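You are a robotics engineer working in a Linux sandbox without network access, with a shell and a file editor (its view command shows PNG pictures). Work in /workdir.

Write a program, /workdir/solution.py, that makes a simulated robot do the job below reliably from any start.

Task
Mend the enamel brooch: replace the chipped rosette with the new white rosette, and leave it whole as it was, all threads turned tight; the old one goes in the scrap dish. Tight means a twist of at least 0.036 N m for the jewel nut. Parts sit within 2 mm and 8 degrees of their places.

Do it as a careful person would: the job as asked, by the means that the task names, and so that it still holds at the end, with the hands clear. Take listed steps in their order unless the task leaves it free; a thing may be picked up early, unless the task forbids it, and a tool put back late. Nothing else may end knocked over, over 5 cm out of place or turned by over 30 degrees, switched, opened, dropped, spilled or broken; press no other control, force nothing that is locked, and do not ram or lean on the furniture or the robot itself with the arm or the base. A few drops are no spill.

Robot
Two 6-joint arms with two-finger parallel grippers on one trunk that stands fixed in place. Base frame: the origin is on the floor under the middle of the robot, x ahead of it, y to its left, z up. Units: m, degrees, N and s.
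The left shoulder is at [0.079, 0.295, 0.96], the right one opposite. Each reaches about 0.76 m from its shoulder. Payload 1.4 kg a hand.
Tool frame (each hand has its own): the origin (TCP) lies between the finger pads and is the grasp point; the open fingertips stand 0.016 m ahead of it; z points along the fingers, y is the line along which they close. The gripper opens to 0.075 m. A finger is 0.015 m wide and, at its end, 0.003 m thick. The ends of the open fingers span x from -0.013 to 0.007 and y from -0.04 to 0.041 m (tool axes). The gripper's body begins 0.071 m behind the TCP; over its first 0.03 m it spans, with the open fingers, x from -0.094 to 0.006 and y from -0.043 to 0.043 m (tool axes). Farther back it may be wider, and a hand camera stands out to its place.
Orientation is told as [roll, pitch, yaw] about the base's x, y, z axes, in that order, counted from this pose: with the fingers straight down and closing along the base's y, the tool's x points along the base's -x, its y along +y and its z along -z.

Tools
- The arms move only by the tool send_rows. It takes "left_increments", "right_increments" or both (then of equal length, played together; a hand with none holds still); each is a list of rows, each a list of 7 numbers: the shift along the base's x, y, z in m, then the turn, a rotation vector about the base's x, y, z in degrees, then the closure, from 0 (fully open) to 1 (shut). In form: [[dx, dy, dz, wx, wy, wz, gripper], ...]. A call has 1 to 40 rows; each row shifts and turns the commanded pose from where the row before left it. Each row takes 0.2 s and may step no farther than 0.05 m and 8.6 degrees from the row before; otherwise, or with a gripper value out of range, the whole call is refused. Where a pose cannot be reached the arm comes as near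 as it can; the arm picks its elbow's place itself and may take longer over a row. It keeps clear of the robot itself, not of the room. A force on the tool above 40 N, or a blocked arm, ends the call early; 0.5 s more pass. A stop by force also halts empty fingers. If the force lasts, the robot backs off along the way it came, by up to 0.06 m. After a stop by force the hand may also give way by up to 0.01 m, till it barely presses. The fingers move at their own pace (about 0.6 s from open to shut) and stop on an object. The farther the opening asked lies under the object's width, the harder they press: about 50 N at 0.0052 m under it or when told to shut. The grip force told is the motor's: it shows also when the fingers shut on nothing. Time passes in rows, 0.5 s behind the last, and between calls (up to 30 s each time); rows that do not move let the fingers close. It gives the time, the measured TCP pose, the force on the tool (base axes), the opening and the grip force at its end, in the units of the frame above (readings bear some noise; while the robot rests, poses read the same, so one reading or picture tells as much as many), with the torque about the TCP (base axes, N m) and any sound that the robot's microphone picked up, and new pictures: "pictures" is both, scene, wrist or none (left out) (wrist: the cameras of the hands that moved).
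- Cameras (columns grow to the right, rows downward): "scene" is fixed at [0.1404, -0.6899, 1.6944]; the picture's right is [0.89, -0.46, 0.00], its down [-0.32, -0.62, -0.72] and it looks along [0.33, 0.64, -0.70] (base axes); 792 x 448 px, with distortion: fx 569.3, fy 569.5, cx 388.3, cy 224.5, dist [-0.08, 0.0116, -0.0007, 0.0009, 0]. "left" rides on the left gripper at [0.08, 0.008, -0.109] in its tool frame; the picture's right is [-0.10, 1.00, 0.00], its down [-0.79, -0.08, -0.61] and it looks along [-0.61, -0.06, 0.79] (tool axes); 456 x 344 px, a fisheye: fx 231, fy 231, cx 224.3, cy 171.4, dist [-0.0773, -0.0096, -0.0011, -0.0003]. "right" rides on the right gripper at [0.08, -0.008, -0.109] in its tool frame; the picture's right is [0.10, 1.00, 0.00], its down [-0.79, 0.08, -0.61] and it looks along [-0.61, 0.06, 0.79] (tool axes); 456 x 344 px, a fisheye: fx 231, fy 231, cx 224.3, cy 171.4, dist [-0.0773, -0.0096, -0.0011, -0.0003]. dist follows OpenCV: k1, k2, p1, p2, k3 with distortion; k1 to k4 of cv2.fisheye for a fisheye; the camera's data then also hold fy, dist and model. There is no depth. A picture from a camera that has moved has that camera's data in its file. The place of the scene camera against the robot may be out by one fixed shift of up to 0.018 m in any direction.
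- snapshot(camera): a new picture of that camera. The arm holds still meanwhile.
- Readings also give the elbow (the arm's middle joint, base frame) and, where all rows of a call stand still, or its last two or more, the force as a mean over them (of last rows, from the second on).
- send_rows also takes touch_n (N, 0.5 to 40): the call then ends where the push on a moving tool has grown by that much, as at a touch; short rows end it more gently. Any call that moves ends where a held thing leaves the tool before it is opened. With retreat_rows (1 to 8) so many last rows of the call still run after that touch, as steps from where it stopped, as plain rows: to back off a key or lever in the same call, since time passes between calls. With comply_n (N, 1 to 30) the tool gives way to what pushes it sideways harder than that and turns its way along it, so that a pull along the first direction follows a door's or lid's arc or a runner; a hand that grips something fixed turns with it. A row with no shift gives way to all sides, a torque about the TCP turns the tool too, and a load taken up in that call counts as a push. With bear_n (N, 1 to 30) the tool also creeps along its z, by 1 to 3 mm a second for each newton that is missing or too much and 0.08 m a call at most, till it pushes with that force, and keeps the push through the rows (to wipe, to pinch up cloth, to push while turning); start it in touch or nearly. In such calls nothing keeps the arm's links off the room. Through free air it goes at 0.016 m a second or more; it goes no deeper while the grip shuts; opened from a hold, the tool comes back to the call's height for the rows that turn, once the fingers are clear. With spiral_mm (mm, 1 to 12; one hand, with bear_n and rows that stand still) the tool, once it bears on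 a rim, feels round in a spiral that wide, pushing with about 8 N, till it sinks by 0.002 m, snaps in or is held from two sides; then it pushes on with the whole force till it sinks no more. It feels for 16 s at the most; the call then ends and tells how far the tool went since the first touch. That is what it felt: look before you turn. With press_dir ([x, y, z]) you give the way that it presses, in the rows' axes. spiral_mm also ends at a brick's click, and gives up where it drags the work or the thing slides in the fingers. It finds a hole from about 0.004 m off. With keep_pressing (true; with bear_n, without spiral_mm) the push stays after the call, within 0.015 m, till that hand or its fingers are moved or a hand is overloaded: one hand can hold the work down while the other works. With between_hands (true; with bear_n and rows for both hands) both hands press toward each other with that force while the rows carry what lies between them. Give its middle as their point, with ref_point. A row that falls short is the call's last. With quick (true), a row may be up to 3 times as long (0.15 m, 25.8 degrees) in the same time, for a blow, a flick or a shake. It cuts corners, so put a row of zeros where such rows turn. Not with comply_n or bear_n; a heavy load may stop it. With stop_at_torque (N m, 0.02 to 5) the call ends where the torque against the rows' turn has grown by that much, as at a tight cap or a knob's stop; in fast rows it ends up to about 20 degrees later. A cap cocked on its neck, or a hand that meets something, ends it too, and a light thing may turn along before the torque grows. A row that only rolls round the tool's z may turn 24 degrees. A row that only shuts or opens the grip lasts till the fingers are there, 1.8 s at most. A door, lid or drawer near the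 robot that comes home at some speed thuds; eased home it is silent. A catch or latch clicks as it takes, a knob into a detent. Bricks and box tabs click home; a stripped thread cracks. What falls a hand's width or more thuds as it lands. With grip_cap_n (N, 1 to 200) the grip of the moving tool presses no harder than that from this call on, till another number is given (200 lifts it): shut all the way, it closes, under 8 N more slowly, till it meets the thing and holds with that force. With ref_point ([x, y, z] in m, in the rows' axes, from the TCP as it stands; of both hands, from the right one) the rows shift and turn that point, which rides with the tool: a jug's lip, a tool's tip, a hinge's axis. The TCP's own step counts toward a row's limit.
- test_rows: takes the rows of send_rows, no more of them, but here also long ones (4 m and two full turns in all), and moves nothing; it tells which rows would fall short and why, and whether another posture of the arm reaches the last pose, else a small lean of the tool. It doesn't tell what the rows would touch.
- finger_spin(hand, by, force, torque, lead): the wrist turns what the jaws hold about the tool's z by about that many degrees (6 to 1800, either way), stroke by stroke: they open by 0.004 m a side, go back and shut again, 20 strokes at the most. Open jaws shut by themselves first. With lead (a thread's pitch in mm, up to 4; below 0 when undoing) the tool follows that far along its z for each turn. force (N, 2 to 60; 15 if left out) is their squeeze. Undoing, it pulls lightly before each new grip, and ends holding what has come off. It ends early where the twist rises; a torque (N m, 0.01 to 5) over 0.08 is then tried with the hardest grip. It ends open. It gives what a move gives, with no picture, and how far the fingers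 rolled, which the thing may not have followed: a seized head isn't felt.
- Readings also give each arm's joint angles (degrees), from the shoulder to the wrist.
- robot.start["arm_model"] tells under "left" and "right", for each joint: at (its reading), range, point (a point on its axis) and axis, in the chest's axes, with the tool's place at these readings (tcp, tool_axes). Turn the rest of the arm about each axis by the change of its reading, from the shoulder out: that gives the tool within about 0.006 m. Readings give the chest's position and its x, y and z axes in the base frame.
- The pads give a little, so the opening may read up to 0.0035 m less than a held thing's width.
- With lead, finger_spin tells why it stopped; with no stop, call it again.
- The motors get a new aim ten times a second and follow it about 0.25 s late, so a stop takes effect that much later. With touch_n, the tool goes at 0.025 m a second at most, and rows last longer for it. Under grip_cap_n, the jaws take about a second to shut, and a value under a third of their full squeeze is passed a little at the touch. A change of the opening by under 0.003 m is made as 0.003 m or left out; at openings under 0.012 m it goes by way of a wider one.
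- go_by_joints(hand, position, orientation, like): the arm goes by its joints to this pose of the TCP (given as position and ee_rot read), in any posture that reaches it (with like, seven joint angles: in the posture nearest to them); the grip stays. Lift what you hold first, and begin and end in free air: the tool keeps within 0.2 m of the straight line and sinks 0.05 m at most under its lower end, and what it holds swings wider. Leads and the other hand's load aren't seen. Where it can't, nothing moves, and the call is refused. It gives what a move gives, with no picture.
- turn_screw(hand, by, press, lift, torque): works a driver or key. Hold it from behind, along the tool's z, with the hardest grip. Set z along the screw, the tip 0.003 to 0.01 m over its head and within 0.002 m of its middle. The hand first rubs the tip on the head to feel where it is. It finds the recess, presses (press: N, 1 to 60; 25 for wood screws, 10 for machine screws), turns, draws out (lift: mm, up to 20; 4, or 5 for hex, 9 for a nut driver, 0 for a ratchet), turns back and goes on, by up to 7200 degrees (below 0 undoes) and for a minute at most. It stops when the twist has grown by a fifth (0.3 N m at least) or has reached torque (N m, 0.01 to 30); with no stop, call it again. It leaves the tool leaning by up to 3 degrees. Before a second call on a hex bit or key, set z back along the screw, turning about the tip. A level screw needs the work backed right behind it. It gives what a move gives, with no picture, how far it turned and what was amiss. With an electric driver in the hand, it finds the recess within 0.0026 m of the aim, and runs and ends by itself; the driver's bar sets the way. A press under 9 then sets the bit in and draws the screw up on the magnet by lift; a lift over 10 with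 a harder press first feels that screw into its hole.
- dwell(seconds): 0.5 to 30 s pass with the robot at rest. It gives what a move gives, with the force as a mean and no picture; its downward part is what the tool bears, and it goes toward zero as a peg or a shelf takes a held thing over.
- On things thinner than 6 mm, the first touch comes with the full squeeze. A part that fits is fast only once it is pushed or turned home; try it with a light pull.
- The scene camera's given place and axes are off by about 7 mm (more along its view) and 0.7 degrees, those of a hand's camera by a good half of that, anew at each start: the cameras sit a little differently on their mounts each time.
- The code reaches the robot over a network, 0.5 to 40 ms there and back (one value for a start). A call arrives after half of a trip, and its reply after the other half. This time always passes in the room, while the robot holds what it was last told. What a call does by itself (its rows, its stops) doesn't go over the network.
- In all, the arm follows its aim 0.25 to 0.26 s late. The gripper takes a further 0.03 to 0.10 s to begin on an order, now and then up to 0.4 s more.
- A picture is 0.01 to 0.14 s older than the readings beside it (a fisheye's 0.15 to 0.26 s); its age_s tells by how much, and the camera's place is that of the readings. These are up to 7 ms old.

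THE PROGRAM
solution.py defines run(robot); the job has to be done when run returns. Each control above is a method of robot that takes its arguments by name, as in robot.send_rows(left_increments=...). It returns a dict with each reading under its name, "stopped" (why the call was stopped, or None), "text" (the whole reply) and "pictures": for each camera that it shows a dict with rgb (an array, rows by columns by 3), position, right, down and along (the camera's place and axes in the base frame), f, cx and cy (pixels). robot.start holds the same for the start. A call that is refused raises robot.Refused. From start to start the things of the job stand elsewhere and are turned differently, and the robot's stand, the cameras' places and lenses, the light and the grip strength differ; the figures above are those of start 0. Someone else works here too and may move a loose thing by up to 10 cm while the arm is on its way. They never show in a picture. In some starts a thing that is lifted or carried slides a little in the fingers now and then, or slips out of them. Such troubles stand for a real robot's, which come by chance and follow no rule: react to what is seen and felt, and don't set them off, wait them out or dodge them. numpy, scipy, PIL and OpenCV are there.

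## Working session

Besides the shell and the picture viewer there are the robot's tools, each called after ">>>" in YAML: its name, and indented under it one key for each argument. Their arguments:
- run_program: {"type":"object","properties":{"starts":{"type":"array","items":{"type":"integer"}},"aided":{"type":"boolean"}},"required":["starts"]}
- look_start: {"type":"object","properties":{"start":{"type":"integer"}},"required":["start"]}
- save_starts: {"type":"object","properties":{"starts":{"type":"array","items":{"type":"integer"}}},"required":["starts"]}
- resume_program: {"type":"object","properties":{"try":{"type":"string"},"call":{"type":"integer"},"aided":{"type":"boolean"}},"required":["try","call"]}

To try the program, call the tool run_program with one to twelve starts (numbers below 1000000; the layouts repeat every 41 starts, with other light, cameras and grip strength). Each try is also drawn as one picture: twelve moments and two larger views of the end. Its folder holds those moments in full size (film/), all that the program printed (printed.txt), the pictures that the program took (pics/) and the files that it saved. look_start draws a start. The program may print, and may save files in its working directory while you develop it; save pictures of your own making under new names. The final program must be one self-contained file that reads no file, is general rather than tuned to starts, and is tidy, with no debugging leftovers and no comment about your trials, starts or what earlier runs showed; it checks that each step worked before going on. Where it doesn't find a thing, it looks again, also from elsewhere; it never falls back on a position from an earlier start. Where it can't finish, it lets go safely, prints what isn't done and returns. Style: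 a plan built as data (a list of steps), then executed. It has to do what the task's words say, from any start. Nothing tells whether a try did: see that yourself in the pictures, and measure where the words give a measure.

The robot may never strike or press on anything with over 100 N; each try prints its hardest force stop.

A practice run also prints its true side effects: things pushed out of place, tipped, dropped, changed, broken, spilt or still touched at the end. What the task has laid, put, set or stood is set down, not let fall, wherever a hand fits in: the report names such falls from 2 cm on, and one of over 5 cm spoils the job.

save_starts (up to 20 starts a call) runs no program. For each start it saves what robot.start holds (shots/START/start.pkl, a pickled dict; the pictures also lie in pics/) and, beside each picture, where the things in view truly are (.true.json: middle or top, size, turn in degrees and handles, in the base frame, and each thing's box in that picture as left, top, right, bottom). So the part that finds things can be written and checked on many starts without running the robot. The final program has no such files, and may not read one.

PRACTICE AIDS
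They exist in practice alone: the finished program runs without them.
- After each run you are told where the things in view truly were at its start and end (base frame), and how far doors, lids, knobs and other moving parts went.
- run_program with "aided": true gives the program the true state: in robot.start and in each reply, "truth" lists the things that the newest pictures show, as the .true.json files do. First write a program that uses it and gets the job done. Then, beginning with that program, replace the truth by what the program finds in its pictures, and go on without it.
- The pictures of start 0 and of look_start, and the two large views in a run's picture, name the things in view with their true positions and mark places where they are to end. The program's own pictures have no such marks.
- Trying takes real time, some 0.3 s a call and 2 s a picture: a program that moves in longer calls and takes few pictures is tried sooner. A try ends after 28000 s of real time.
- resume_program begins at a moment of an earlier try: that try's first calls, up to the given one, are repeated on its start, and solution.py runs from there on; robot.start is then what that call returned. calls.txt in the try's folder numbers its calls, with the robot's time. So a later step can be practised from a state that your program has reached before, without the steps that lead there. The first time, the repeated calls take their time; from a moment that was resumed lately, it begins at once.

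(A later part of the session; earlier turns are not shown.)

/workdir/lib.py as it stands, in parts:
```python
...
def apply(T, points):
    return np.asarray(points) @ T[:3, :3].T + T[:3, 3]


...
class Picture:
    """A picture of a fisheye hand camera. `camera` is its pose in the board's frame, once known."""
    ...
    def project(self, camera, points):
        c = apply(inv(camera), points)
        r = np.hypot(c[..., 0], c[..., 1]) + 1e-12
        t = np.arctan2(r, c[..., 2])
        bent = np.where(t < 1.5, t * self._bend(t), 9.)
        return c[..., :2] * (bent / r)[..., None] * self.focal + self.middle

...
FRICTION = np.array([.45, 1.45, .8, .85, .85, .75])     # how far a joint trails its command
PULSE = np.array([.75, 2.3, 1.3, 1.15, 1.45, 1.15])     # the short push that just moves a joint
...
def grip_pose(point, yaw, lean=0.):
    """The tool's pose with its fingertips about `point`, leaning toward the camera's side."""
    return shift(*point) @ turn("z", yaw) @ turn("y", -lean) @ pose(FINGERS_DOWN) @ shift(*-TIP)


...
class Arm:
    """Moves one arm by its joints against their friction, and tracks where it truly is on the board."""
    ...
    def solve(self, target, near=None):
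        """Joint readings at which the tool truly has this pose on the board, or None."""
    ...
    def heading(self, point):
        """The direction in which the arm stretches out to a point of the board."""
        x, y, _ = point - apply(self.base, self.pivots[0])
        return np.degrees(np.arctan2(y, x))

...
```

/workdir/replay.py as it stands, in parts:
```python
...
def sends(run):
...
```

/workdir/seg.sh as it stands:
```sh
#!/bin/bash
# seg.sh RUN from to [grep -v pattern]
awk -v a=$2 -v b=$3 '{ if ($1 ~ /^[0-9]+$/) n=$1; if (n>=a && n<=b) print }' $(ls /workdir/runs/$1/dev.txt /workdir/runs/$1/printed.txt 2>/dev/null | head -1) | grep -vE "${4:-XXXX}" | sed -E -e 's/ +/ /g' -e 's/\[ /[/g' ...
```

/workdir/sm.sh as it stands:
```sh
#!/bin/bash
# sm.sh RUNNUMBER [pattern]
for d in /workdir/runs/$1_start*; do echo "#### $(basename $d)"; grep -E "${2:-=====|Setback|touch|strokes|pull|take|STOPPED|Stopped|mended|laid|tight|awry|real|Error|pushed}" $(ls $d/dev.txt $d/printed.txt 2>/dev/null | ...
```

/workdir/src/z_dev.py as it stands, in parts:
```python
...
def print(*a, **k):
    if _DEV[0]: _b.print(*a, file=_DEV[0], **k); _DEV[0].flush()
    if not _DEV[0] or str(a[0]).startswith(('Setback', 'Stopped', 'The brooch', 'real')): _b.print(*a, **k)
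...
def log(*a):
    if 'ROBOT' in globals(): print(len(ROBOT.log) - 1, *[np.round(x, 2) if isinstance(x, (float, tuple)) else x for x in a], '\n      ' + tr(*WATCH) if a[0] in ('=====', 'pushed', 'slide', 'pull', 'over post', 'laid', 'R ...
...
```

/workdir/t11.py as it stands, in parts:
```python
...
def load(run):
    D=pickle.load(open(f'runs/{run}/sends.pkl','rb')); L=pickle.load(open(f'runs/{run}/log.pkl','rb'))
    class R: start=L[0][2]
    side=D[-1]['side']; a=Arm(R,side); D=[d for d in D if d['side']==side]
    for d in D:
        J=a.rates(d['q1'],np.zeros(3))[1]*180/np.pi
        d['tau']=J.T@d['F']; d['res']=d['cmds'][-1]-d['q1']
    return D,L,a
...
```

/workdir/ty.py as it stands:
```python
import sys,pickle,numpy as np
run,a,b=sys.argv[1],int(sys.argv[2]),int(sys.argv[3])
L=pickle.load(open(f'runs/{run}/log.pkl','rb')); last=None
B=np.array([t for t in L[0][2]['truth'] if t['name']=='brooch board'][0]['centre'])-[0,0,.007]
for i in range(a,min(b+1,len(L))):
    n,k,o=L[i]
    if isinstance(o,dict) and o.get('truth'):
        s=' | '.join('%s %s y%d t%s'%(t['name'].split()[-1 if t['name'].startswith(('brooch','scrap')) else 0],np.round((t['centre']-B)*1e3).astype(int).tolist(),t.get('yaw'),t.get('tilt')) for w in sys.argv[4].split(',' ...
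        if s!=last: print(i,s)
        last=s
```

```bash
cd /workdir && ls runs | tail -14 && cat ns.py && cat > t20.py <<'E'
import pickle,sys,glob,numpy as np
from lib import *
np.set_printoptions(precision=2,suppress=True,linewidth=200)
for d in sorted(glob.glob('runs/%s_start*'%sys.argv[1])):
    S=pickle.load(open(d+'/states.pkl','rb'))
    print(d)
    P=np.array([s['arm']['pulse'] for s in S.values()]);F=np.array([s['arm']['friction'] for s in S.values()]);B=np.array([s['arm']['bias'] for s in S.values()])
    print('  pulse/P',np.median(P[3:],0)/PULSE,'fric/F',np.median(F[3:],0)/FRICTION,'bias',np.median(B[3:],0))
    print('  elbow at steps',np.array([s['arm']['q'][2] for s in S.values()]).round())
E
python3 t20.py 028
```

```text
027_start24
027_start7
028_start1
028_start10
028_start13
028_start16
028_start19
028_start20
028_start24
028_start7
029_start13
030_start13
031_start10
032_start10
import sys,pickle,os,numpy as np
from replay import sends
np.set_printoptions(precision=2,suppress=True,linewidth=220,floatmode='fixed',sign=' ')
run=sys.argv[1]; f=f'runs/{run}/sends.pkl'
if not os.path.exists(f): pickle.dump(sends(run),open(f,'wb'))
for d in pickle.load(open(f,'rb')):
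    if int(sys.argv[2])<=d['i']<=int(sys.argv[3]):
        if d['nudge']: print(d['i'],'N' if d['nudge'][1] else 'n',d['nudge'][0],'->',d['q1']-d['q0'],'elb %.0f'%d['q1'][2], *(('pulse',d['pulse'],'bias',d['bias']) if len(sys.argv)>4 else ()))
        else: print(d['i'],'go',len(d['cmds']),'q',d['q1'].round(1),'lag',d['cmds'][-1]-d['bias']-d['q1'],'fr',d['fr'])
runs/028_start1
  pulse/P [0.98 1.16 1.03 1.12 0.79 1.25] fric/F [1.02 1.1  1.17 0.96 0.93 1.27] bias [-0.02 -0.22 -0.12 -0.04 -0.09  0.06]
  elbow at steps [93. 46. 84. 94. 50. 78. 62. 54. 47. 47. 70. 45.]
runs/028_start10
  pulse/P [1.16 1.25 0.96 1.4  0.96 1.02] fric/F [0.98 1.07 1.19 1.26 1.02 1.16] bias [-0.04 -0.4   0.06 -0.18 -0.01 -0.18]
  elbow at steps [90. 44. 59. 52. 85. 76. 52.]
runs/028_start13
  pulse/P [0.94 1.21 0.79 1.17 0.98 0.9 ] fric/F [1.04 1.11 1.31 1.15 1.07 0.97] bias [-0.05 -0.12 -0.48  0.13  0.02 -0.01]
  elbow at steps [96. 46. 69. 58. 86. 77. 73. 54. 38. 41. 41. 49.]
runs/028_start16
  pulse/P [0.92 1.08 1.   1.15 0.99 1.06] fric/F [1.02 1.06 1.33 1.04 0.95 1.09] bias [-0.02 -0.21 -0.17  0.18  0.11  0.07]
  elbow at steps [ 95.  90.  57.  94.  53. 111. 100.  82.  83.  81. 101.  87.]
runs/028_start19
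  pulse/P [1.12 1.04 1.   1.23 1.   0.95] fric/F [1.18 1.08 1.26 0.95 0.99 1.16] bias [ 0.05 -0.29  0.01 -0.22  0.17  0.05]
  elbow at steps [ 88.  78.  57.  85. 102.  48.  97.  71.  71.  70.  92.  77.]
runs/028_start20
  pulse/P [1.41 1.16 0.87 1.09 0.78 1.15] fric/F [1.2  1.1  1.19 0.97 0.88 1.32] bias [-0.02 -0.22 -0.26  0.04  0.02 -0.15]
  elbow at steps [92. 52. 60. 75. 61. 92. 44. 55. 55. 53. 83. 64.]
runs/028_start24
  pulse/P [1.03 1.18 0.8  1.18 0.93 0.94] fric/F [1.01 1.12 1.27 1.21 0.98 1.1 ] bias [ 0.04 -0.03 -0.82  0.29  0.07 -0.23]
  elbow at steps [90. 43. 55. 80. 75. 57. 49. 43. 50. 47. 41.]
runs/028_start7
  pulse/P [1.02 1.16 1.   1.17 0.75 1.14] fric/F [1.01 1.1  1.29 1.21 1.02 1.3 ] bias [-0.05 -0.07 -0.37  0.06 -0.08  0.01]
  elbow at steps [ 94.  72.  53.  81.  99. 108.  83.  65.  64.  63.  86.  71.]
```

```bash
cd /workdir && cat replay.py && cat > t21.py <<'E'
import pickle,sys,glob,os,numpy as np
from replay import sends
np.set_printoptions(precision=2,suppress=True,linewidth=200)
S=pickle.load(open('runs/028_start10/states.pkl','rb'))
s=list(S.values())[0]; print(s['arm']['limits'].T)
R=[]
for d in sorted(glob.glob('runs/028_start*')):
    f=d+'/sends.pkl'
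    if not os.path.exists(f): print('no',f); continue
    for x in pickle.load(open(f,'rb')):
        if x['nudge'] and x['nudge'][1]:
            R.append((x['q0'][2],x['nudge'][0][2],(x['q1']-x['q0'])[2]))
R=np.array(R)
for a in range(30,110,5):
    m=(R[:,0]>=a)&(R[:,0]<a+5)
    z=m&(R[:,1]==0); n=m&(R[:,1]!=0)
    if m.sum(): print(a,'idle n',z.sum(),'slip>.2: %.2f'%(np.abs(R[z,2])>.2).mean(),'rms %.2f'%R[z,2].std(),'| asked n',n.sum(),'err rms %.2f'%(R[n,2]-R[n,1]).std())
E
python3 t21.py
```

```text
import sys,pickle,io,contextlib,os,numpy as np
def replay(run,hook=None,sol=None,quiet=True):
    f=sol or ('/workdir/runs/%s/solution.py'%run if os.path.exists('/workdir/runs/%s/solution.py'%run) else '/workdir/runs/%s/sol.py'%run)
    g={'__name__':'x'}; exec(compile(open(f).read(),f,'exec'),g)
    g['RESUME']=(run,10**6)
    class Robot:
        class Refused(Exception): pass
        def __getattr__(s,n): raise g['Until']
    if hook: hook(g)
    cwd=os.getcwd(); os.makedirs('/tmp/rp',exist_ok=True); os.chdir('/tmp/rp')
    try:
        with contextlib.redirect_stdout(io.StringIO() if quiet else sys.stdout): g['run'](Robot())
    except Exception as e: print('ended',repr(e))
    os.chdir(cwd); return g
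def sends(run):
    D=[]
    def hook(g):
        A=g['Arm']; send=A.send; nudge=A.nudge
        def s2(self,commands,**o):
            d=dict(i=len(g['ROBOT'].log),side=self.side,q0=self.q.copy(),c0=self.command.copy(),cmds=np.array(commands),bias=self.bias.copy(),pulse=self.pulse.copy(),fr=self.friction.copy(),nudge=getattr(self,'_n',None),closure=self.closure,z=self.tip[2],play=self.play.copy())
            self._n=None; r=send(self,commands,**o); d['q1']=self.q.copy(); d['ok']=r; d['t']=self.reading['time']; d['F']=np.r_[self.reading[self.side+'_ft_force'],self.reading[self.side+'_wrist_torque']]; D.append(d); return r
        def n2(self,change,free=True,harder=0.):
            self._n=(change.copy(),free,harder+0*change); return nudge(self,change,free,harder)
        A.send=s2; A.nudge=n2
    replay(run,hook); return D
if __name__=='__main__':
    D=sends(sys.argv[1]); pickle.dump(D,open('runs/%s/sends.pkl'%sys.argv[1],'wb')); print(len(D))
[[-143.  -83.   18.  -85.    6. -114.]
 [ 168.  113.  170.   85.  174.  114.]]
35 idle n 27 slip>.2: 0.56 rms 0.46 | asked n 2 err rms 0.75
40 idle n 263 slip>.2: 0.51 rms 0.48 | asked n 13 err rms 0.90
45 idle n 689 slip>.2: 0.29 rms 0.34 | asked n 4 err rms 0.25
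50 idle n 429 slip>.2: 0.26 rms 0.31 | asked n 4 err rms 0.57
55 idle n 242 slip>.2: 0.09 rms 0.17 | asked n 0 err rms nan
60 idle n 166 slip>.2: 0.13 rms 0.16 | asked n 1 err rms 0.00
65 idle n 205 slip>.2: 0.03 rms 0.07 | asked n 0 err rms nan
70 idle n 219 slip>.2: 0.02 rms 0.08 | asked n 0 err rms nan
75 idle n 109 slip>.2: 0.03 rms 0.10 | asked n 0 err rms nan
80 idle n 259 slip>.2: 0.01 rms 0.06 | asked n 0 err rms nan
85 idle n 292 slip>.2: 0.01 rms 0.04 | asked n 0 err rms nan
90 idle n 168 slip>.2: 0.01 rms 0.04 | asked n 0 err rms nan
95 idle n 230 slip>.2: 0.01 rms 0.05 | asked n 0 err rms nan
100 idle n 112 slip>.2: 0.00 rms 0.03 | asked n 0 err rms nan
105 idle n 12 slip>.2: 0.00 rms 0.03 | asked n 0 err rms nan
numpy/_core/_methods.py:222: RuntimeWarning: Degrees of freedom <= 0 for slice
  ret = _var(a, axis=axis, dtype=dtype, out=out, ddof=ddof,
numpy/_core/_methods.py:180: RuntimeWarning: invalid value encountered in divide
  arrmean = um.true_divide(arrmean, div, out=arrmean,
numpy/_core/_methods.py:214: RuntimeWarning: invalid value encountered in scalar divide
  ret = ret.dtype.type(ret / rcount)
```

```bash
cd /workdir && cat > t22.py <<'E'
import pickle,sys,glob,os,numpy as np
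from lib import *
np.set_printoptions(precision=0,suppress=True,linewidth=200)
class R: pass
for run in ('028_start24','028_start13','028_start1','028_start20'):
    L=pickle.load(open('runs/%s/log.pkl'%run,'rb')); r=R(); r.start=L[0][2]
    S=pickle.load(open('runs/%s/states.pkl'%run,'rb')); s=list(S.values())[2]
    a=Arm(r,s['arm']['side']); a.__dict__.update(s['arm'])
    h=a.heading(np.zeros(3)); print(run,'heading',round(h),'dist',np.linalg.norm(apply(a.base,a.pivots[0])[:2]).round(3),'offset',a.offset.round(1))
    for lean in (0,6,10,14,18,22,26,30,35):
        row=[]
        for dy in (0,20,30,45,60,75,90):
            q=a.solve(grip_pose([0,0,.045],h+dy,lean)); row.append(np.nan if q is None else q[2])
        print('  lean',lean,np.array(row))
    del L
E
python3 t22.py; ./sm.sh 028 "take|strokes" 60
```

```text
028_start24 heading -19 dist 0.522 offset [ 1.  0. -1.  2.  1. -2.]
  lean 0 [nan nan nan nan nan nan 25.]
  lean 6 [nan nan nan nan nan nan 27.]
  lean 10 [30. 30. 29. 29. 29. 28. 27.]
  lean 14 [48. 48. 46. 44. 40. 35. 27.]
  lean 18 [60. 59. 57. 53. 48. 39. 25.]
  lean 22 [70. 68. 66. 61. 54. 43. 22.]
  lean 26 [78. 76. 73. 68. 59. 46. nan]
  lean 30 [85. 83. 80. 73. 63. 48. nan]
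  lean 35 [93. 91. 88. 80. 68. 51. nan]
028_start13 heading 27 dist 0.515 offset [ 0.  0. -1. -2.  0. -0.]
  lean 0 [nan nan nan nan nan nan 37.]
  lean 6 [nan nan nan nan 25. 32. 38.]
  lean 10 [39. 39. 39. 39. 38. 38. 38.]
  lean 14 [53. 53. 52. 50. 46. 42. 37.]
  lean 18 [64. 63. 61. 58. 53. 46. 37.]
  lean 22 [73. 71. 69. 65. 58. 49. 35.]
  lean 26 [81. 79. 76. 71. 63. 51. 33.]
  lean 30 [88. 85. 83. 76. 67. 53. 30.]
  lean 35 [96. 93. 90. 82. 71. 55. nan]
028_start1 heading 29 dist 0.46 offset [ 0. -0.  1. -1.  2.  1.]
  lean 0 [47. 49. 51. 55. 60. 65. 70.]
  lean 6 [63. 63. 64. 65. 67. 69. 71.]
  lean 10 [72. 71. 71. 71. 71. 71. 71.]
  lean 14 [79. 79. 78. 77. 75. 73. 71.]
  lean 18 [86. 85. 84. 82. 79. 75. 70.]
  lean 22 [93. 91. 90. 87. 82. 76. 70.]
  lean 26 [99. 97. 95. 91. 85. 78. 69.]
  lean 30 [105. 103. 100.  95.  88.  79.  68.]
  lean 35 [111. 109. 106. 100.  91.  80.  66.]
028_start20 heading -39 dist 0.433 offset [-0. -0.  0.  3. -0.  0.]
  lean 0 [63. 64. 66. 69. 73. 77. 81.]
  lean 6 [75. 76. 76. 77. 79. 80. 82.]
  lean 10 [82. 82. 82. 82. 82. 82. 82.]
  lean 14 [89. 89. 88. 87. 85. 84. 82.]
  lean 18 [95. 95. 94. 91. 89. 85. 81.]
  lean 22 [101. 100.  99.  96.  92.  87.  81.]
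  lean 26 [107. 105. 104. 100.  94.  88.  80.]
  lean 30 [112. 111. 108. 104.  97.  89.  79.]
  lean 35 [119. 117. 114. 108. 100.  90.  78.]
#### 028_start1
29 strokes 10 -61.51 118.49 ;204 take yellow rosette -31.16 0 ;255 take pink rosette -30.13 0 ;311 take chipped rosette 22.3 0 ;379 take new rosette 32.49 6 ;440 take pink rosette -27.28 0 ;496 take yellow rosette -28.14 0 ;558 take jewel nut 15.0 10 ;795 take new rosette 20.94 0 ;820 take yellow rosette -20.75 0 ;
#### 028_start10
34 strokes 19 -91.26 28.74 ;309 strokes 19 -89.89 30.11 ;627 take yellow rosette -30.61 14 ;675 take pink rosette -30.2 14 ;735 take chipped rosette -22.91 14 ;826 take new rosette -12.52 14 ;Stopped, as the new rosette is not to be seen. Not done: put;
#### 028_start13
34 strokes 16 -43.42 96.58 ;313 take yellow rosette 29.46 14 ;358 take pink rosette 29.11 14 ;422 take chipped rosette 21.91 14 ;498 take new rosette 33.07 18 ;580 take pink rosette 26.49 14 ;652 take yellow rosette 26.79 14 ;708 take jewel nut 15.0 16 ;787 take jewel nut 15.0 16 ;1150 take new rosette 30.28 14 ;1244 take pink rosette 2.32 14 ;1318 take yellow rosette 51.39 14 ;1459 take pink rosette 27.02 14 ;1509 take yellow rosette 36.01 14 ;
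#### 028_start16
29 strokes 10 -52.38 127.62 ;231 take yellow rosette 29.77 0 ;297 take pink rosette 30.32 0 ;355 take chipped rosette 22.22 0 ;422 take new rosette 32.56 0 ;489 take pink rosette 31.93 0 ;546 take yellow rosette 30.44 0 ;587 take jewel nut 15.0 10 ;847 take new rosette 22.13 0 ;869 take yellow rosette 34.26 0 ;972 take new rosette 28.22 0 ;1006 take pink rosette 28.8 0 ;1037 take yellow rosette 34.23 0 ;
#### 028_start19
28 strokes 10 -46.63 133.37 ;189 take yellow rosette 29.28 0 ;235 take pink rosette 29.81 0 ;292 take chipped rosette 22.42 0 ;352 take new rosette 32.23 0 ;430 take pink rosette 36.32 0 ;521 take yellow rosette 35.52 0 ;591 take jewel nut 15.0 10 ;833 take new rosette 43.81 0 ;879 take pink rosette 29.09 0 ;
#### 028_start20
37 strokes 10 -128.85 51.15 ;224 take yellow rosette -30.02 0 ;283 take pink rosette -30.24 0 ;360 take chipped rosette -23.05 0 ;435 take new rosette -12.32 0 ;507 take pink rosette -25.16 0 ;565 take yellow rosette -24.76 0 ;638 take jewel nut -15.0 10 ;894 take new rosette -2.64 0 ;966 take pink rosette -40.95 0 ;1023 take yellow rosette -13.46 0 ;
#### 028_start24
32 strokes 19 -79.33 40.67 ;268 strokes 19 -79.31 40.69 ;512 take yellow rosette -29.91 18 ;570 take pink rosette -30.39 18 ;622 take chipped rosette -23.27 14 ;715 take new rosette -12.39 14 ;811 take new rosette 25.87 18 ;906 take pink rosette -20.04 18 ;942 take pink rosette -26.87 18 ;1034 take yellow rosette -32.54 18 ;1083 take jewel nut -15.0 19 ;Stopped, as the jewel nut is out of the arm's reach. Not don;
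#### 028_start7
30 strokes 10 -56.03 123.97 ;197 take yellow rosette 29.72 0 ;242 take pink rosette 29.68 0 ;299 take chipped rosette 22.07 0 ;358 take new rosette 32.62 0 ;422 take pink rosette 29.11 0 ;496 take yellow rosette 29.31 0 ;551 take jewel nut 15.0 10 ;
```

```bash
cd /workdir && ./seg.sh 028_start10 826 900 "fit back" 170 | head -90; ls runs/028_start10
```

```text
826 look True 0.98 tip [-69.86 64.49 114.43] tilt 0.5 yaw -14.3 open 64.5 jump [-2.35 -0.64 -1.27] 
826 fit new rosette [-40.03 94.98 8. ] yaw 10.0 tilt 0.0 share 1.000 
826 take new rosette -12.52 14 
829 look True 0.98 tip [-38.81 91.18 74.76] tilt 14.6 yaw -12.8 open 74.4 jump [0.17 -0.79 -0.98] 
831 look True 1.00 tip [-39.35 91.58 30.88] tilt 14.1 yaw -12.8 open 74.4 jump [0.25 0.01 0.21] 
831 fit new rosette [-39.64 94.84 8. ] yaw 9.9 tilt 0.2 share 0.972 
831 miss [-0.29 3.26 -4.66 -0.01 0.14 0.2 ] 
834 look True 0.96 tip [-39.99 96.32 26.1 ] tilt 13.5 yaw -12.5 open 74.4 jump [0.19 0.8 -0.22] 
834 fit new rosette [-39.68 94.68 7.98] yaw 10.0 tilt 0.3 share 1.000 
834 miss [0.31 -1.64 0.12 -0.62 -0.42 -0. ] 
842 look True 0.96 tip [-39.2 92.18 16.73] tilt 13.4 yaw -12.7 open 74.4 jump [-0.44 -2.87 -1.1 ] 
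842 fit new rosette [-39.58 94.77 8. ] yaw 9.9 tilt 0.2 share 0.958 
842 miss [-0.38 2.59 -4.11 -0.01 -0.62 0.11] 
848 look True 0.96 tip [-38.43 93.4 13.23] tilt 13.2 yaw -12.4 open 74.4 jump [-0.47 -0.5 -0.21] 
848 fit new rosette [-39.52 94.65 7.98] yaw 10.1 tilt 0.3 share 0.986 
848 miss [-1.09 1.24 -0.61 -0.6 -0.68 -0.09] 
850 look True 0.97 tip [-39.54 94.57 13.13] tilt 12.9 yaw -12.4 open 74.4 jump [0.39 0.18 -0.21] 
850 fit new rosette [-39.51 94.71 7.98] yaw 10.0 tilt 0.2 share 0.986 
850 miss [0.03 0.15 -0.51 -0.91 -0.92 -0.21] 
852 look True 0.99 tip [-39.57 94.54 13.23] tilt 12.9 yaw -12.4 open 52.8 jump [-0.02 -0.14 -0.1 ] 
852 fit new rosette [-39.04 94.57 7.95] yaw 10.9 tilt 1.0 share 0.909 
855 look True 0.97 tip [1.11 -1.92 72.58] tilt 13.2 yaw -19.3 open 52.8 jump [0.55 -0.8 1.41] 
855 fit new rosette [1.51 -2.1 67.24] yaw 3.8 tilt 2.2 share 0.926 in hand [0.8 -0.08 5.29] 
855 miss [-0.71 1.54 -16.3 0.1 -0.97 0.02] 
866 look True 1.00 tip [0.98 -0.04 55.55] tilt 12.3 yaw -18.8 open 52.8 jump [1.87 0.58 2.8 ] 
866 fit new rosette [1.3 -0.05 50.2 ] yaw 4.4 tilt 3.5 share 0.982 in hand [0.83 -0.02 5.3 ] 
866 miss [-0.61 -0.5 0.77 -1.12 -2.45 -0.57] 
871 look True 0.99 tip [0.23 -1.12 60.87] tilt 12.7 yaw -19.1 open 52.8 jump [-1.51 -0.52 -1.85] 
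871 fit new rosette [0.59 -1.09 55.53] yaw 4.2 tilt 3.1 share 0.964 in hand [0.84 -0.02 5.29] 
871 miss [-0.5 1.45 -4.54 -1.67 -2.25 -0.3 ] 
877 look True 0.98 tip [0.35 0.08 54.64] tilt 12.8 yaw -18.4 open 52.8 jump [-0.16 0.43 0.55] 
877 fit new rosette [0.75 0.17 49.3 ] yaw 5.1 tilt 3.3 share 0.982 in hand [0.82 0.01 5.29] 
877 miss [-0.75 0.14 1.7 -2.08 -2.28 -1.14] 
882 look True 0.99 tip [-3.4 1.85 53.99] tilt 12.2 yaw -19.2 open 52.8 jump [-0.29 -0.09 0.86] 
882 fit new rosette [-3.09 1.94 48.65] yaw 4.2 tilt 3.8 share 0.982 in hand [0.86 -0.01 5.28] 
882 miss [2.99 -1.61 2.36 -2.32 -2.95 -0.38] 
887 look True 0.98 tip [-0.38 -0.28 57.84] tilt 13.5 yaw -18.8 open 52.8 jump [0.41 -0.12 0.21] 
887 fit new rosette [0.06 -0.27 52.51] yaw 4.6 tilt 2.4 share 0.964 in hand [0.83 -0.01 5.28] 
887 miss [-0.13 0.65 -1.51 -1.49 -1.82 -0.7 ] 
889 STOPPED stopped in row 2 (left hand): the held thing left the tool; the commanded pose is now the measured one
 TEXT 889 stopped in row 2 (left hand): the held thing left the tool; the commanded pose is now the measured one
Setback: stopped in row 2 (left hand): the held thing left the tool; the commanded pose is now the measured one
889 RECOVER 
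 jewel [-65 -62 6] y-15 t0 | yellow [-75 30 3] y-91 t0 | pink [15 210 3] y-91 t0 | chipped [24 -154 7] y-117 t0 | new [40 37 16] y-86 t29 | back [-11 0 32] y-90 t0
896 look True 0.97 tip [-28.12 -0.66 109.59] tilt 10.4 yaw -16.6 open 26.8 jump [-0.2 0.14 0.26] 
898 look True 1.00 tip [-47.31 -0.92 162.99] tilt 11.0 yaw -17.1 open 26.8 jump [-1.19 -0.46 -1.77] 
900 look True 1.00 tip [-51.52 -100.76 126.41] tilt 29.5 yaw -21.8 open 26.8 jump [0.57 -0.42 -0.35] 
calls.txt
dev.txt
film
film.png
log.pkl
notes.pkl
pics
printed.txt
sends.pkl
solution.py
states.pkl
```

```bash
cd /workdir && python3 - <<'E'
import json,glob
f=sorted(glob.glob('shots/0/**/*.true.json',recursive=True))[0]
for t in json.load(open(f)) if isinstance(json.load(open(f)),list) else json.load(open(f))['things']: print(t)
E
grep -h TURN runs/028_start24/dev.txt | head -12 | cut -c1-220; cat ov.py; ls my | head -50
```

```text
{'name': 'new white rosette', 'centre': [0.468, 0.175, 0.77], 'size': [0.058, 0.058, 0.006], 'yaw': -80.0, 'tilt': 0, 'foot_top_z': [0.767, 0.773], 'box': [201, 139, 233, 167]}
{'name': 'pink rosette', 'centre': [0.508, 0.08, 0.794], 'size': [0.043, 0.04, 0.006], 'yaw': -90.0, 'tilt': 0, 'foot_top_z': [0.792, 0.797]}
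{'name': 'yellow rosette', 'centre': [0.508, 0.08, 0.8], 'size': [0.029, 0.027, 0.006], 'yaw': -90.0, 'tilt': 0, 'foot_top_z': [0.797, 0.803]}
{'name': 'jewel nut', 'centre': [0.508, 0.08, 0.809], 'size': [0.014, 0.014, 0.012], 'yaw': -90.0, 'tilt': 0, 'foot_top_z': [0.803, 0.815]}
{'name': 'chipped rosette', 'centre': [0.508, 0.08, 0.789], 'size': [0.058, 0.058, 0.006], 'yaw': -90.0, 'tilt': 0, 'foot_top_z': [0.786, 0.792], 'box': [171, 168, 182, 189]}
{'name': 'scrap dish', 'top': [0.528, -0.08, 0.763], 'size': [0.1, 0.09], 'yaw': -180.0}
{'name': 'brooch back', 'centre': [0.497, 0.08, 0.791], 'size': [0.054, 0.055, 0.033], 'yaw': -90.0, 'tilt': 0, 'foot_top_z': [0.775, 0.808], 'box': [150, 161, 178, 171]}
{'name': 'brooch board', 'centre': [0.508, 0.08, 0.766], 'size': [0.5, 0.22, 0.033], 'yaw': -90.0, 'tilt': 0, 'foot_top_z': [0.75, 0.783], 'box': [63, 112, 308, 206]}
{'name': 'scrap dish', 'centre': [0.528, -0.08, 0.768], 'size': [0.11, 0.1, 0.018], 'yaw': -90.0, 'tilt': 0, 'foot_top_z': [0.759, 0.777], 'box': [83, 160, 134, 200]}
{'name': 'orange earring card', 'centre': [0.68, 0.3, 0.753], 'size': [0.052, 0.072, 0.006], 'yaw': -85.0, 'tilt': 0, 'foot_top_z': [0.75, 0.756], 'box': [267, 211, 289, 232]}
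57 TURN 116.7 gone 116.7 screwed 2043 tip [ 0.19  1.21 47.39] F [-4.5  2.3 -0.2] T [-0.03 -0.01 -0.05] open 12.1 grip 35.5 cmd-q [ 0.08  0.03 -0.03 -0.08  0.2   0.12] None 
69 TURN 116.7 gone 116.6 screwed 1927 tip [ 1.34  2.54 48.34] F [ 1.  -0.1  0. ] T [-0.02  0.05 -0.03] open 13.3 grip 13.9 cmd-q [ 0.18 -0.25  0.63 -0.5   0.16  0.3 ] None 
83 TURN 116.7 gone 116.6 screwed 1810 tip [ 1.78  2.09 50.11] F [-1.5  0.9 -0.1] T [-0.04  0.01 -0.03] open 12.5 grip 12.7 cmd-q [ 0.08  0.17 -0.14  0.02  0.03  0.22] None 
115 TURN 116.7 gone 116.7 screwed 1693 tip [ 1.08  2.23 50.82] F [-1.9  2.2 -0.3] T [-0.02  0.03 -0.01] open 13.3 grip 9.2 cmd-q [ 0.05  0.22 -0.03 -0.14 -0.04  0.08] None 
130 TURN 116.7 gone 116.7 screwed 1577 tip [ 1.43  1.9  50.14] F [-1.8  0.8 -1.6] T [ 0.03 -0.01  0.  ] open 12.5 grip 12.7 cmd-q [ 0.03  0.11 -0.16  0.02  0.03  0.1 ] None 
151 TURN 116.7 gone 116.8 screwed 1460 tip [ 1.59  2.51 49.18] F [-5.3  2.5  0.7] T [-0.03 -0.04 -0.03] open 13.3 grip 15.3 cmd-q [ 0.06  0.37 -0.56  0.42 -0.11  0.1 ] None 
166 TURN 116.7 gone 117.1 screwed 1343 tip [ 2.07  2.46 51.71] F [ 1.3 -1.1  0.3] T [-0.01  0.01 -0.04] open 12.5 grip 13.3 cmd-q [ 0.09  0.37 -0.31  0.23 -0.11 -0.18] None 
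182 TURN 116.6 gone 116.7 screwed 1226 tip [ 1.42  2.83 48.96] F [-3.7  2.1 -0.3] T [-0.01 -0.03 -0.01] open 13.3 grip 14.0 cmd-q [ 0.11  0.3  -0.63  0.46  0.03  0.13] None 
213 TURN 116.6 gone 116.8 screwed 1109 tip [ 0.76  2.12 51.53] F [-5.4  2.3  0.4] T [-0.02 -0.07 -0.03] open 12.5 grip 12.5 cmd-q [ 0.1   0.77 -1.17  0.76 -0.01  0.02] None 
224 TURN 116.6 gone 116.7 screwed 993 tip [ 0.49  1.19 47.09] F [-4.8  2.5 -0.7] T [-0.01 -0.05 -0.04] open 13.3 grip 10.0 cmd-q [ 0.1   0.5  -0.91  0.56  0.01  0.06] None 
312 TURN 116.6 gone 116.6 screwed 876 tip [ 1.6   2.73 49.83] F [ 2.1 -0.7  0.1] T [-0.01  0.03 -0.05] open 12.5 grip 12.6 cmd-q [ 0.14 -0.21  0.45 -0.18  0.12  0.21] None 
327 TURN 116.6 gone 116.5 screwed 760 tip [ 2.67  2.22 51.36] F [ 1.8 -0.1  0.3] T [-0.03  0.03  0.01] open 13.3 grip 9.2 cmd-q [ 0.18 -0.54  1.15 -0.65  0.23  0.3 ] None 
# ov.py RUN cols scale idx,.. : pictures with the board model and things drawn at the estimated camera
import sys,pickle,numpy as np,cv2
from lib import *
run,cols,scale,idx=sys.argv[1],int(sys.argv[2]),float(sys.argv[3]),[int(i) for i in sys.argv[4].split(',')]
crop=eval(sys.argv[5]) if len(sys.argv)>5 else None
L=pickle.load(open(f'runs/{run}/log.pkl','rb')); N={n:k for n,a,k in pickle.load(open(f'runs/{run}/notes.pkl','rb')) if a[0]=='look'}
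shapes={'back':BACK,'chipped rosette':WHITE,'new rosette':WHITE,'pink rosette':PINK,'yellow rosette':YELLOW,'jewel nut':NUT}
ims=[]
for i in idx:
    o=L[i][2]; side=[s for s in o['pictures'] if s!='scene'][0]; P=Picture(o['pictures'][side],.05)
    im=cv2.resize(o['pictures'][side]['rgb'][...,::-1],None,fx=scale,fy=scale,interpolation=cv2.INTER_CUBIC)
    def dots(pts,c):
        for u in P.project(cam,pts): cv2.circle(im,tuple(np.round((u+.5)*scale-.5).astype(int).tolist()),1,c,-1)
    if i in N:
        cam=N[i]['camera']; dots(board_edges(cam[:3,3])[0],(0,255,0))
        for k,T in N[i]['things'].items():
            if T is None: continue
            if k=='dish': dots(apply(T,DISH.corners()),(255,0,255))
            else: dots(apply(T,shapes[k].edges(apply(inv(T),cam[:3,3]))[0][::2]),(255,0,0))
    if crop: im=im[int(crop[1]*scale):int(crop[3]*scale),int(crop[0]*scale):int(crop[2]*scale)].copy()
    cv2.putText(im,str(i),(5,20),0,.7,(0,0,255),2); ims.append(im)
while len(ims)%cols: ims.append(0*ims[0])
cv2.imwrite('my/v.png',np.vstack([np.hstack(ims[r:r+cols]) for r in range(0,len(ims),cols)]))
a.png
ba.pkl
finger.pkl
leaf.png
scenes0.png
scenes1.png
startpics.pkl
v.png
v1.png
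z.png
```

```bash
cd /workdir && grep -E "look True" runs/028_start24/dev.txt | awk '$1>1083 && $1<1125' | cut -c1-100; python3 - <<'E'
import pickle,numpy as np,cv2
from lib import *
run='028_start24'
L=pickle.load(open(f'runs/{run}/log.pkl','rb')); N={n:k for n,a,k in pickle.load(open(f'runs/{run}/notes.pkl','rb')) if a[0]=='look'}
ims=[]
ks=[k for k in N if 1083<k<1125][:3]+[k for k in N if 40<k<70][:5]
for i in ks:
    o=L[i][2]; side=[s for s in o['pictures'] if s!='scene'][0]; P=Picture(o['pictures'][side],.05)
    T=N[i]['things']['jewel nut']; u=P.project(N[i]['camera'],T[:3,3]+[0,0,.004]).round().astype(int)
    im=o['pictures'][side]['rgb'][u[1]-25:u[1]+25,u[0]-25:u[0]+25,::-1]
    im=cv2.resize(im,None,fx=6,fy=6,interpolation=cv2.INTER_CUBIC); cv2.putText(im,str(i),(5,20),0,.7,(0,0,255),2); ims.append(im)
while len(ims)%4: ims.append(0*ims[0])
cv2.imwrite('my/v.png',np.vstack([np.hstack(ims[r:r+4]) for r in range(0,len(ims),4)]))
E
```

```text
1086 look True 1.00 tip [-75.87  -1.42  73.77] tilt 19.4 yaw -15.1 open 29.3 jump [ 0.83 -1.58 -0.69
1088 look True 1.00 tip [-78.76  -0.23  25.56] tilt 18.5 yaw -15.1 open 29.3 jump [ 0.48 -0.38  0.59
1094 look True 0.99 tip [-76.9   -0.74   7.53] tilt 18.2 yaw -14.9 open 29.3 jump [ 0.24 -0.35 -0.13
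1097 look True 1.00 tip [-76.53  -0.87   4.82] tilt 18.2 yaw -15.1 open 29.3 jump [-0.08 -0.01 -0.06
1099 look True 0.99 tip [-76.28  -0.98   4.98] tilt 18.2 yaw -15.1 open 12.9 jump [ 0.   -0.03  0.03
1102 look True 1.00 tip [ 0.86 -3.02 75.51] tilt 18.6 yaw 30.9 open 12.9 jump [-0.63 -0.72  0.77] 
1113 look True 1.00 tip [ 0.66  0.72 56.56] tilt 18.3 yaw 31.2 open 12.9 jump [ 0.67 -0.88  0.12] 
1116 look True 1.00 tip [ 1.02  0.96 56.79] tilt 18.4 yaw 31.6 open 12.9 jump [ 0.43 -0.49 -0.07] 
1121 look True 1.00 tip [ 0.35  0.72 52.36] tilt 17.7 yaw 31.0 open 12.5 jump [ 0.04 -0.15 -0.46] 
```

View /workdir/my/v.png

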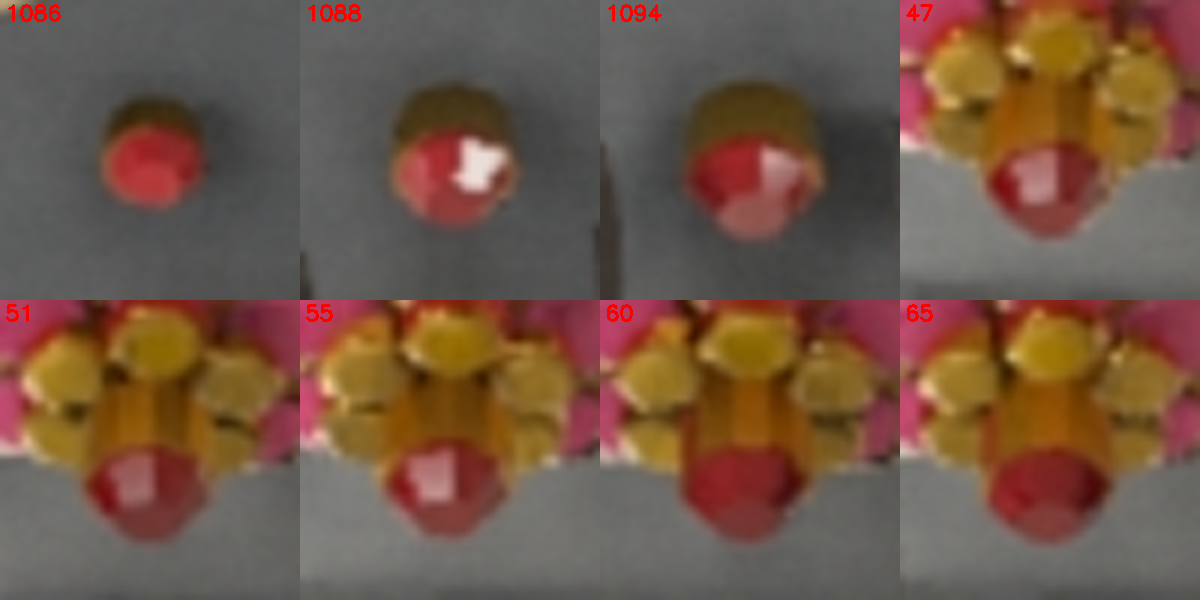

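```bash
cd /workdir && grep -nE "fit jewel nut \[ *2[89]" runs/028_start24/dev.txt | head -3; tail -30 runs/028_start24/dev.txt | cut -c1-170; ./sm.sh 028 "awry|laid" 70
```

```text
992:1138      fit jewel nut [ 29.07 -52.42   0.01] yaw -0.0 tilt 0.0 share 0.923 
1113      miss [ 0.48  0.71  0.92 -0.55 -0.26 -0.2 ] 
1116 look True 1.00 tip [ 1.02  0.96 56.79] tilt 18.4 yaw 31.6 open 12.9 jump [ 0.43 -0.49 -0.07] 
1116      fit jewel nut [ 0.56  0.58 51.81] yaw -112.0 tilt 0.6 share 1.000 in hand [ 2.13 -0.16  4.54] 
1116      fit back [ 0.73  0.81 26.96] yaw 0.9 tilt 0.3 share 0.939 
1116      miss [ 0.18  0.25  0.69 -0.56 -0.14 -0.54] 
1116 over post [0 0] 
      jewel [ 0  0 58] y18 t1 | yellow [ 0  0 41] y-24 t0 | pink [ 1 -1 35] y-87 t0 | chipped [  19 -153    7] y-77 t0 | new [ 1 -1 30] y-83 t0 | back [-11  -1  32] y-90 
1121 look True 1.00 tip [ 0.35  0.72 52.36] tilt 17.7 yaw 31.0 open 12.5 jump [ 0.04 -0.15 -0.46] 
1121      fit jewel nut [ 1.36  1.25 47.41] yaw -112.5 tilt 1.6 share 1.000 in hand [ 0.41 -0.23  5.06] 
1121      fit back [ 0.88  1.73 26.97] yaw 2.8 tilt 0.2 share 1.000 
1121 pushed [ 1.36  1.25 47.41] 
      jewel [ 1  0 54] y4 t1 | yellow [ 0  0 41] y-27 t1 | pink [ 1  0 36] y-88 t1 | chipped [  19 -153    7] y-77 t0 | new [ 0  0 30] y-81 t1 | back [-11   0  33] y-88 t
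1122 TURN -110.0 gone -110.0 screwed 110 tip [-0.62 -0.54 52.03] F [-3.2  0.7 -0.4] T [ 0.01 -0.01 -0.01] open 12.5 grip 16.3 cmd-q [-0.01 -0.28  0.76 -0.78  0.25 -0.11] 
1128 look True 0.97 tip [ 0.93  4.5  70.92] tilt 17.9 yaw -78.7 open 12.5 jump [ 3.06 -0.49  0.35] 
1128      fit jewel nut [ 0.91  3.81 65.97] yaw 137.7 tilt 0.8 share 0.333 in hand [ 0.88 -0.24  4.91] 
1128      fit back [ 0.73  0.81 27.  ] yaw 0.9 tilt 0.0 share 0.000 
1128 pull 18.76 11.02 0.32 0.85 
      jewel [ 3  3 75] y-104 t1 | yellow [ 3  3 62] y-29 t1 | pink [ 3  3 57] y-90 t1 | chipped [  19 -153    7] y-77 t0 | new [ 3  3 51] y-83 t1 | back [-8  3 54] y-90 t
1137 look True 0.97 tip [ 3.88  1.48 67.02] tilt 18.1 yaw -78.8 open 12.5 jump [-0.36  0.74 -0.55] 
1137      fit jewel nut [ 3.87  0.83 62.07] yaw 137.4 tilt 0.3 share 0.357 in hand [ 0.94 -0.15  4.9 ] 
1137      fit back [ 0.73  0.81 27.  ] yaw 0.9 tilt 0.0 share 0.000 
1138 ===== tighten jewel nut 
      jewel [-2  0 61] y-105 t10 | yellow [-1  0 48] y-28 t10 | pink [ 0  0 43] y-90 t10 | chipped [  19 -153    7] y-77 t0 | new [ 1  0 37] y-84 t10 | back [-10   0  38]
1138      fit jewel nut [ 3.44 -0.92 47.24] yaw 137.4 tilt 0.0 share 0.348 
1138      fit jewel nut [ 29.07 -52.42   0.01] yaw -0.0 tilt 0.0 share 0.923 
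1138 RECOVER 
      jewel [-2  0 61] y-105 t10 | yellow [-1  0 48] y-28 t10 | pink [ 0  0 43] y-90 t10 | chipped [  19 -153    7] y-77 t0 | new [ 1  0 37] y-84 t10 | back [-10   0  38]
1141      fit yellow rosette [-0.11  0.07 38.19] yaw 33.0 tilt 0.1 share 0.815 
Stopped, as the jewel nut is out of the arm's reach. Not done: turn the jewel nut tight; check the brooch and take the hand clear.
real 1499 cpu 23 calls 1143
#### 028_start1
440 laid True [-0.48 0.07 0. ] -3.39 ;494 laid True [-0.38 0.17 5.6 ] -6.12 ;558 laid True [-0.34 0.31 11.2 ] -7.66 ;773 awry [ 3.16 2.57 -3.75] ;795 awry loose [ 2.73 1.43 -4.78] ;820 awry turned [-1.47 -2.37 -8.93] ;856 awry turned [-1.45 -1.88 -0.31] ;897 awry [-0.91 -1.18 1.43] ;
#### 028_start10

#### 028_start13
580 laid True [ 0.04 -0.26 0. ] -3.19 ;652 laid True [-0.12 -0.02 5.6 ] -5.64 ;708 laid True [-0.44 -0.82 11.2 ] -6.17 ;1127 awry [-7.2 27.33 8.59] ;1150 awry loose [-8.11 26.2 7.02] ;1223 awry [29.94 11.79] ;1244 awry loose [28.61 9.7 ] ;1318 awry turned [ -1.76 -20.23] ;1380 awry turned [ 2.95 -0.24] ;1426 awry [3.76 0.82] ;1459 awry loose [ 3.64 -0.27] ;1509 awry turned [-2.2 -4.52] ;1546 awry turned [-1. 0.67] ;1587 awry [0.66 2.09] ;
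#### 028_start16
489 laid True [0.17 0.07 0. ] -4.64 ;546 laid True [0.06 0.16 5.6 ] -3.86 ;587 laid True [-0.28 -0.29 11.2 ] -5.34 ;820 awry [1.6 4.12 0.97] ;847 awry loose [1.26 3.87 0.4 ] ;869 awry turned [-2.55 0.13 -4.1 ] ;903 awry turned [-2.18 0.04 -1.55] ;943 awry [-5.84 -2.62 -4.03] ;972 awry loose [-5.91 -2.64 -5.07] ;1006 awry turned [-2. 1.06 -0.32] ;1037 awry turned [-2.09 -0.59 -3.2 ] ;1071 awry turned [-2.33 -1. -2.67] ;1125 awry [-1.37 -0.09 1. ] ;
#### 028_start19
430 laid True [-0.16 -0.64 0. ] -3.64 ;521 laid True [0.27 0.01 5.6 ] -4.76 ;591 laid True [-0.85 -0.96 11.2 ] -6.23 ;813 awry [-19.64 -15.97 -15.19] ;833 awry loose [-19.93 -15.97 -15.72] ;879 awry turned [-1.77 0.75 1.56] ;912 awry turned [-2.62 -2.07 -1.82] ;949 awry [-1.8 -1.52 -0.71] ;
#### 028_start20
507 laid True [0.15 0.21 0. ] -4.04 ;565 laid True [-0.21 0.08 5.6 ] -4.68 ;638 laid True [-0.65 0.24 11.2 ] -6.53 ;875 awry [-19.88 -7.02 -20.45] ;894 awry loose [-20. -7.32 -21.11] ;966 awry turned [-1.31 10.63 -2.82] ;1023 awry turned [ -3.1 -1.19 -15.08] ;1078 awry turned [-2.05 0.5 -2.46] ;1112 awry [-3.4 -0.17 -2.02] ;
#### 028_start24
906 laid True [-0.04 -0.44 0. ] -6.67 ;1034 laid True [-0.35 -0.11 5.6 ] -4.6 ;1083 laid True [-0.86 0.77 11.2 ] -6.68 ;
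#### 028_start7
422 laid True [-0.02 0.1 0. ] -3.12 ;496 laid True [-0.26 -0.04 5.6 ] -3.8 ;551 laid True [-0.7 -0.13 11.2 ] -5.76 ;777 awry [-3.03 -0.17 -2.14] ;
```

```bash
cd /workdir && python3 ty.py 028_start24 0 1090 yellow | awk 'NR%3==1' | head -50; python3 ov.py 028_start24 1 2 1137
```

```text
0 yellow [0, 0, 41] y-90 t0
68 yellow [1, 0, 42] y-89 t2
83 yellow [0, 0, 41] y-87 t0
116 yellow [0, 0, 41] y-86 t0
165 yellow [0, 0, 41] y-86 t0
181 yellow [0, 0, 41] y-85 t1
212 yellow [1, 0, 41] y-85 t1
223 yellow [-1, 0, 42] y-86 t8
311 yellow [0, 1, 41] y-39 t1
327 yellow [0, 0, 41] y-38 t1
346 yellow [0, 0, 41] y-37 t0
367 yellow [0, 0, 41] y-37 t0
405 yellow [0, 0, 41] y-35 t0
442 yellow [-1, 0, 41] y-34 t1
457 yellow [1, 0, 41] y-33 t1
460 yellow [5, -4, 55] y-34 t1
464 yellow [-3, 2, 50] y-34 t2
468 yellow [-1, 1, 49] y-35 t2
474 yellow [0, 0, 41] y-34 t0
486 yellow [0, -2, 42] y-34 t4
545 yellow [0, -1, 43] y-34 t0
548 yellow [1, -1, 49] y-34 t1
551 yellow [0, -2, 55] y-33 t1
555 yellow [-75, -59, 68] y-33 t1
560 yellow [-75, -58, 9] y-33 t1
565 yellow [-74, -60, 3] y-33 t0
1067 yellow [1, -2, 66] y-23 t0
1070 yellow [0, -2, 53] y-23 t1
1074 yellow [2, -2, 51] y-24 t1
1078 yellow [0, -1, 43] y-24 t2
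```

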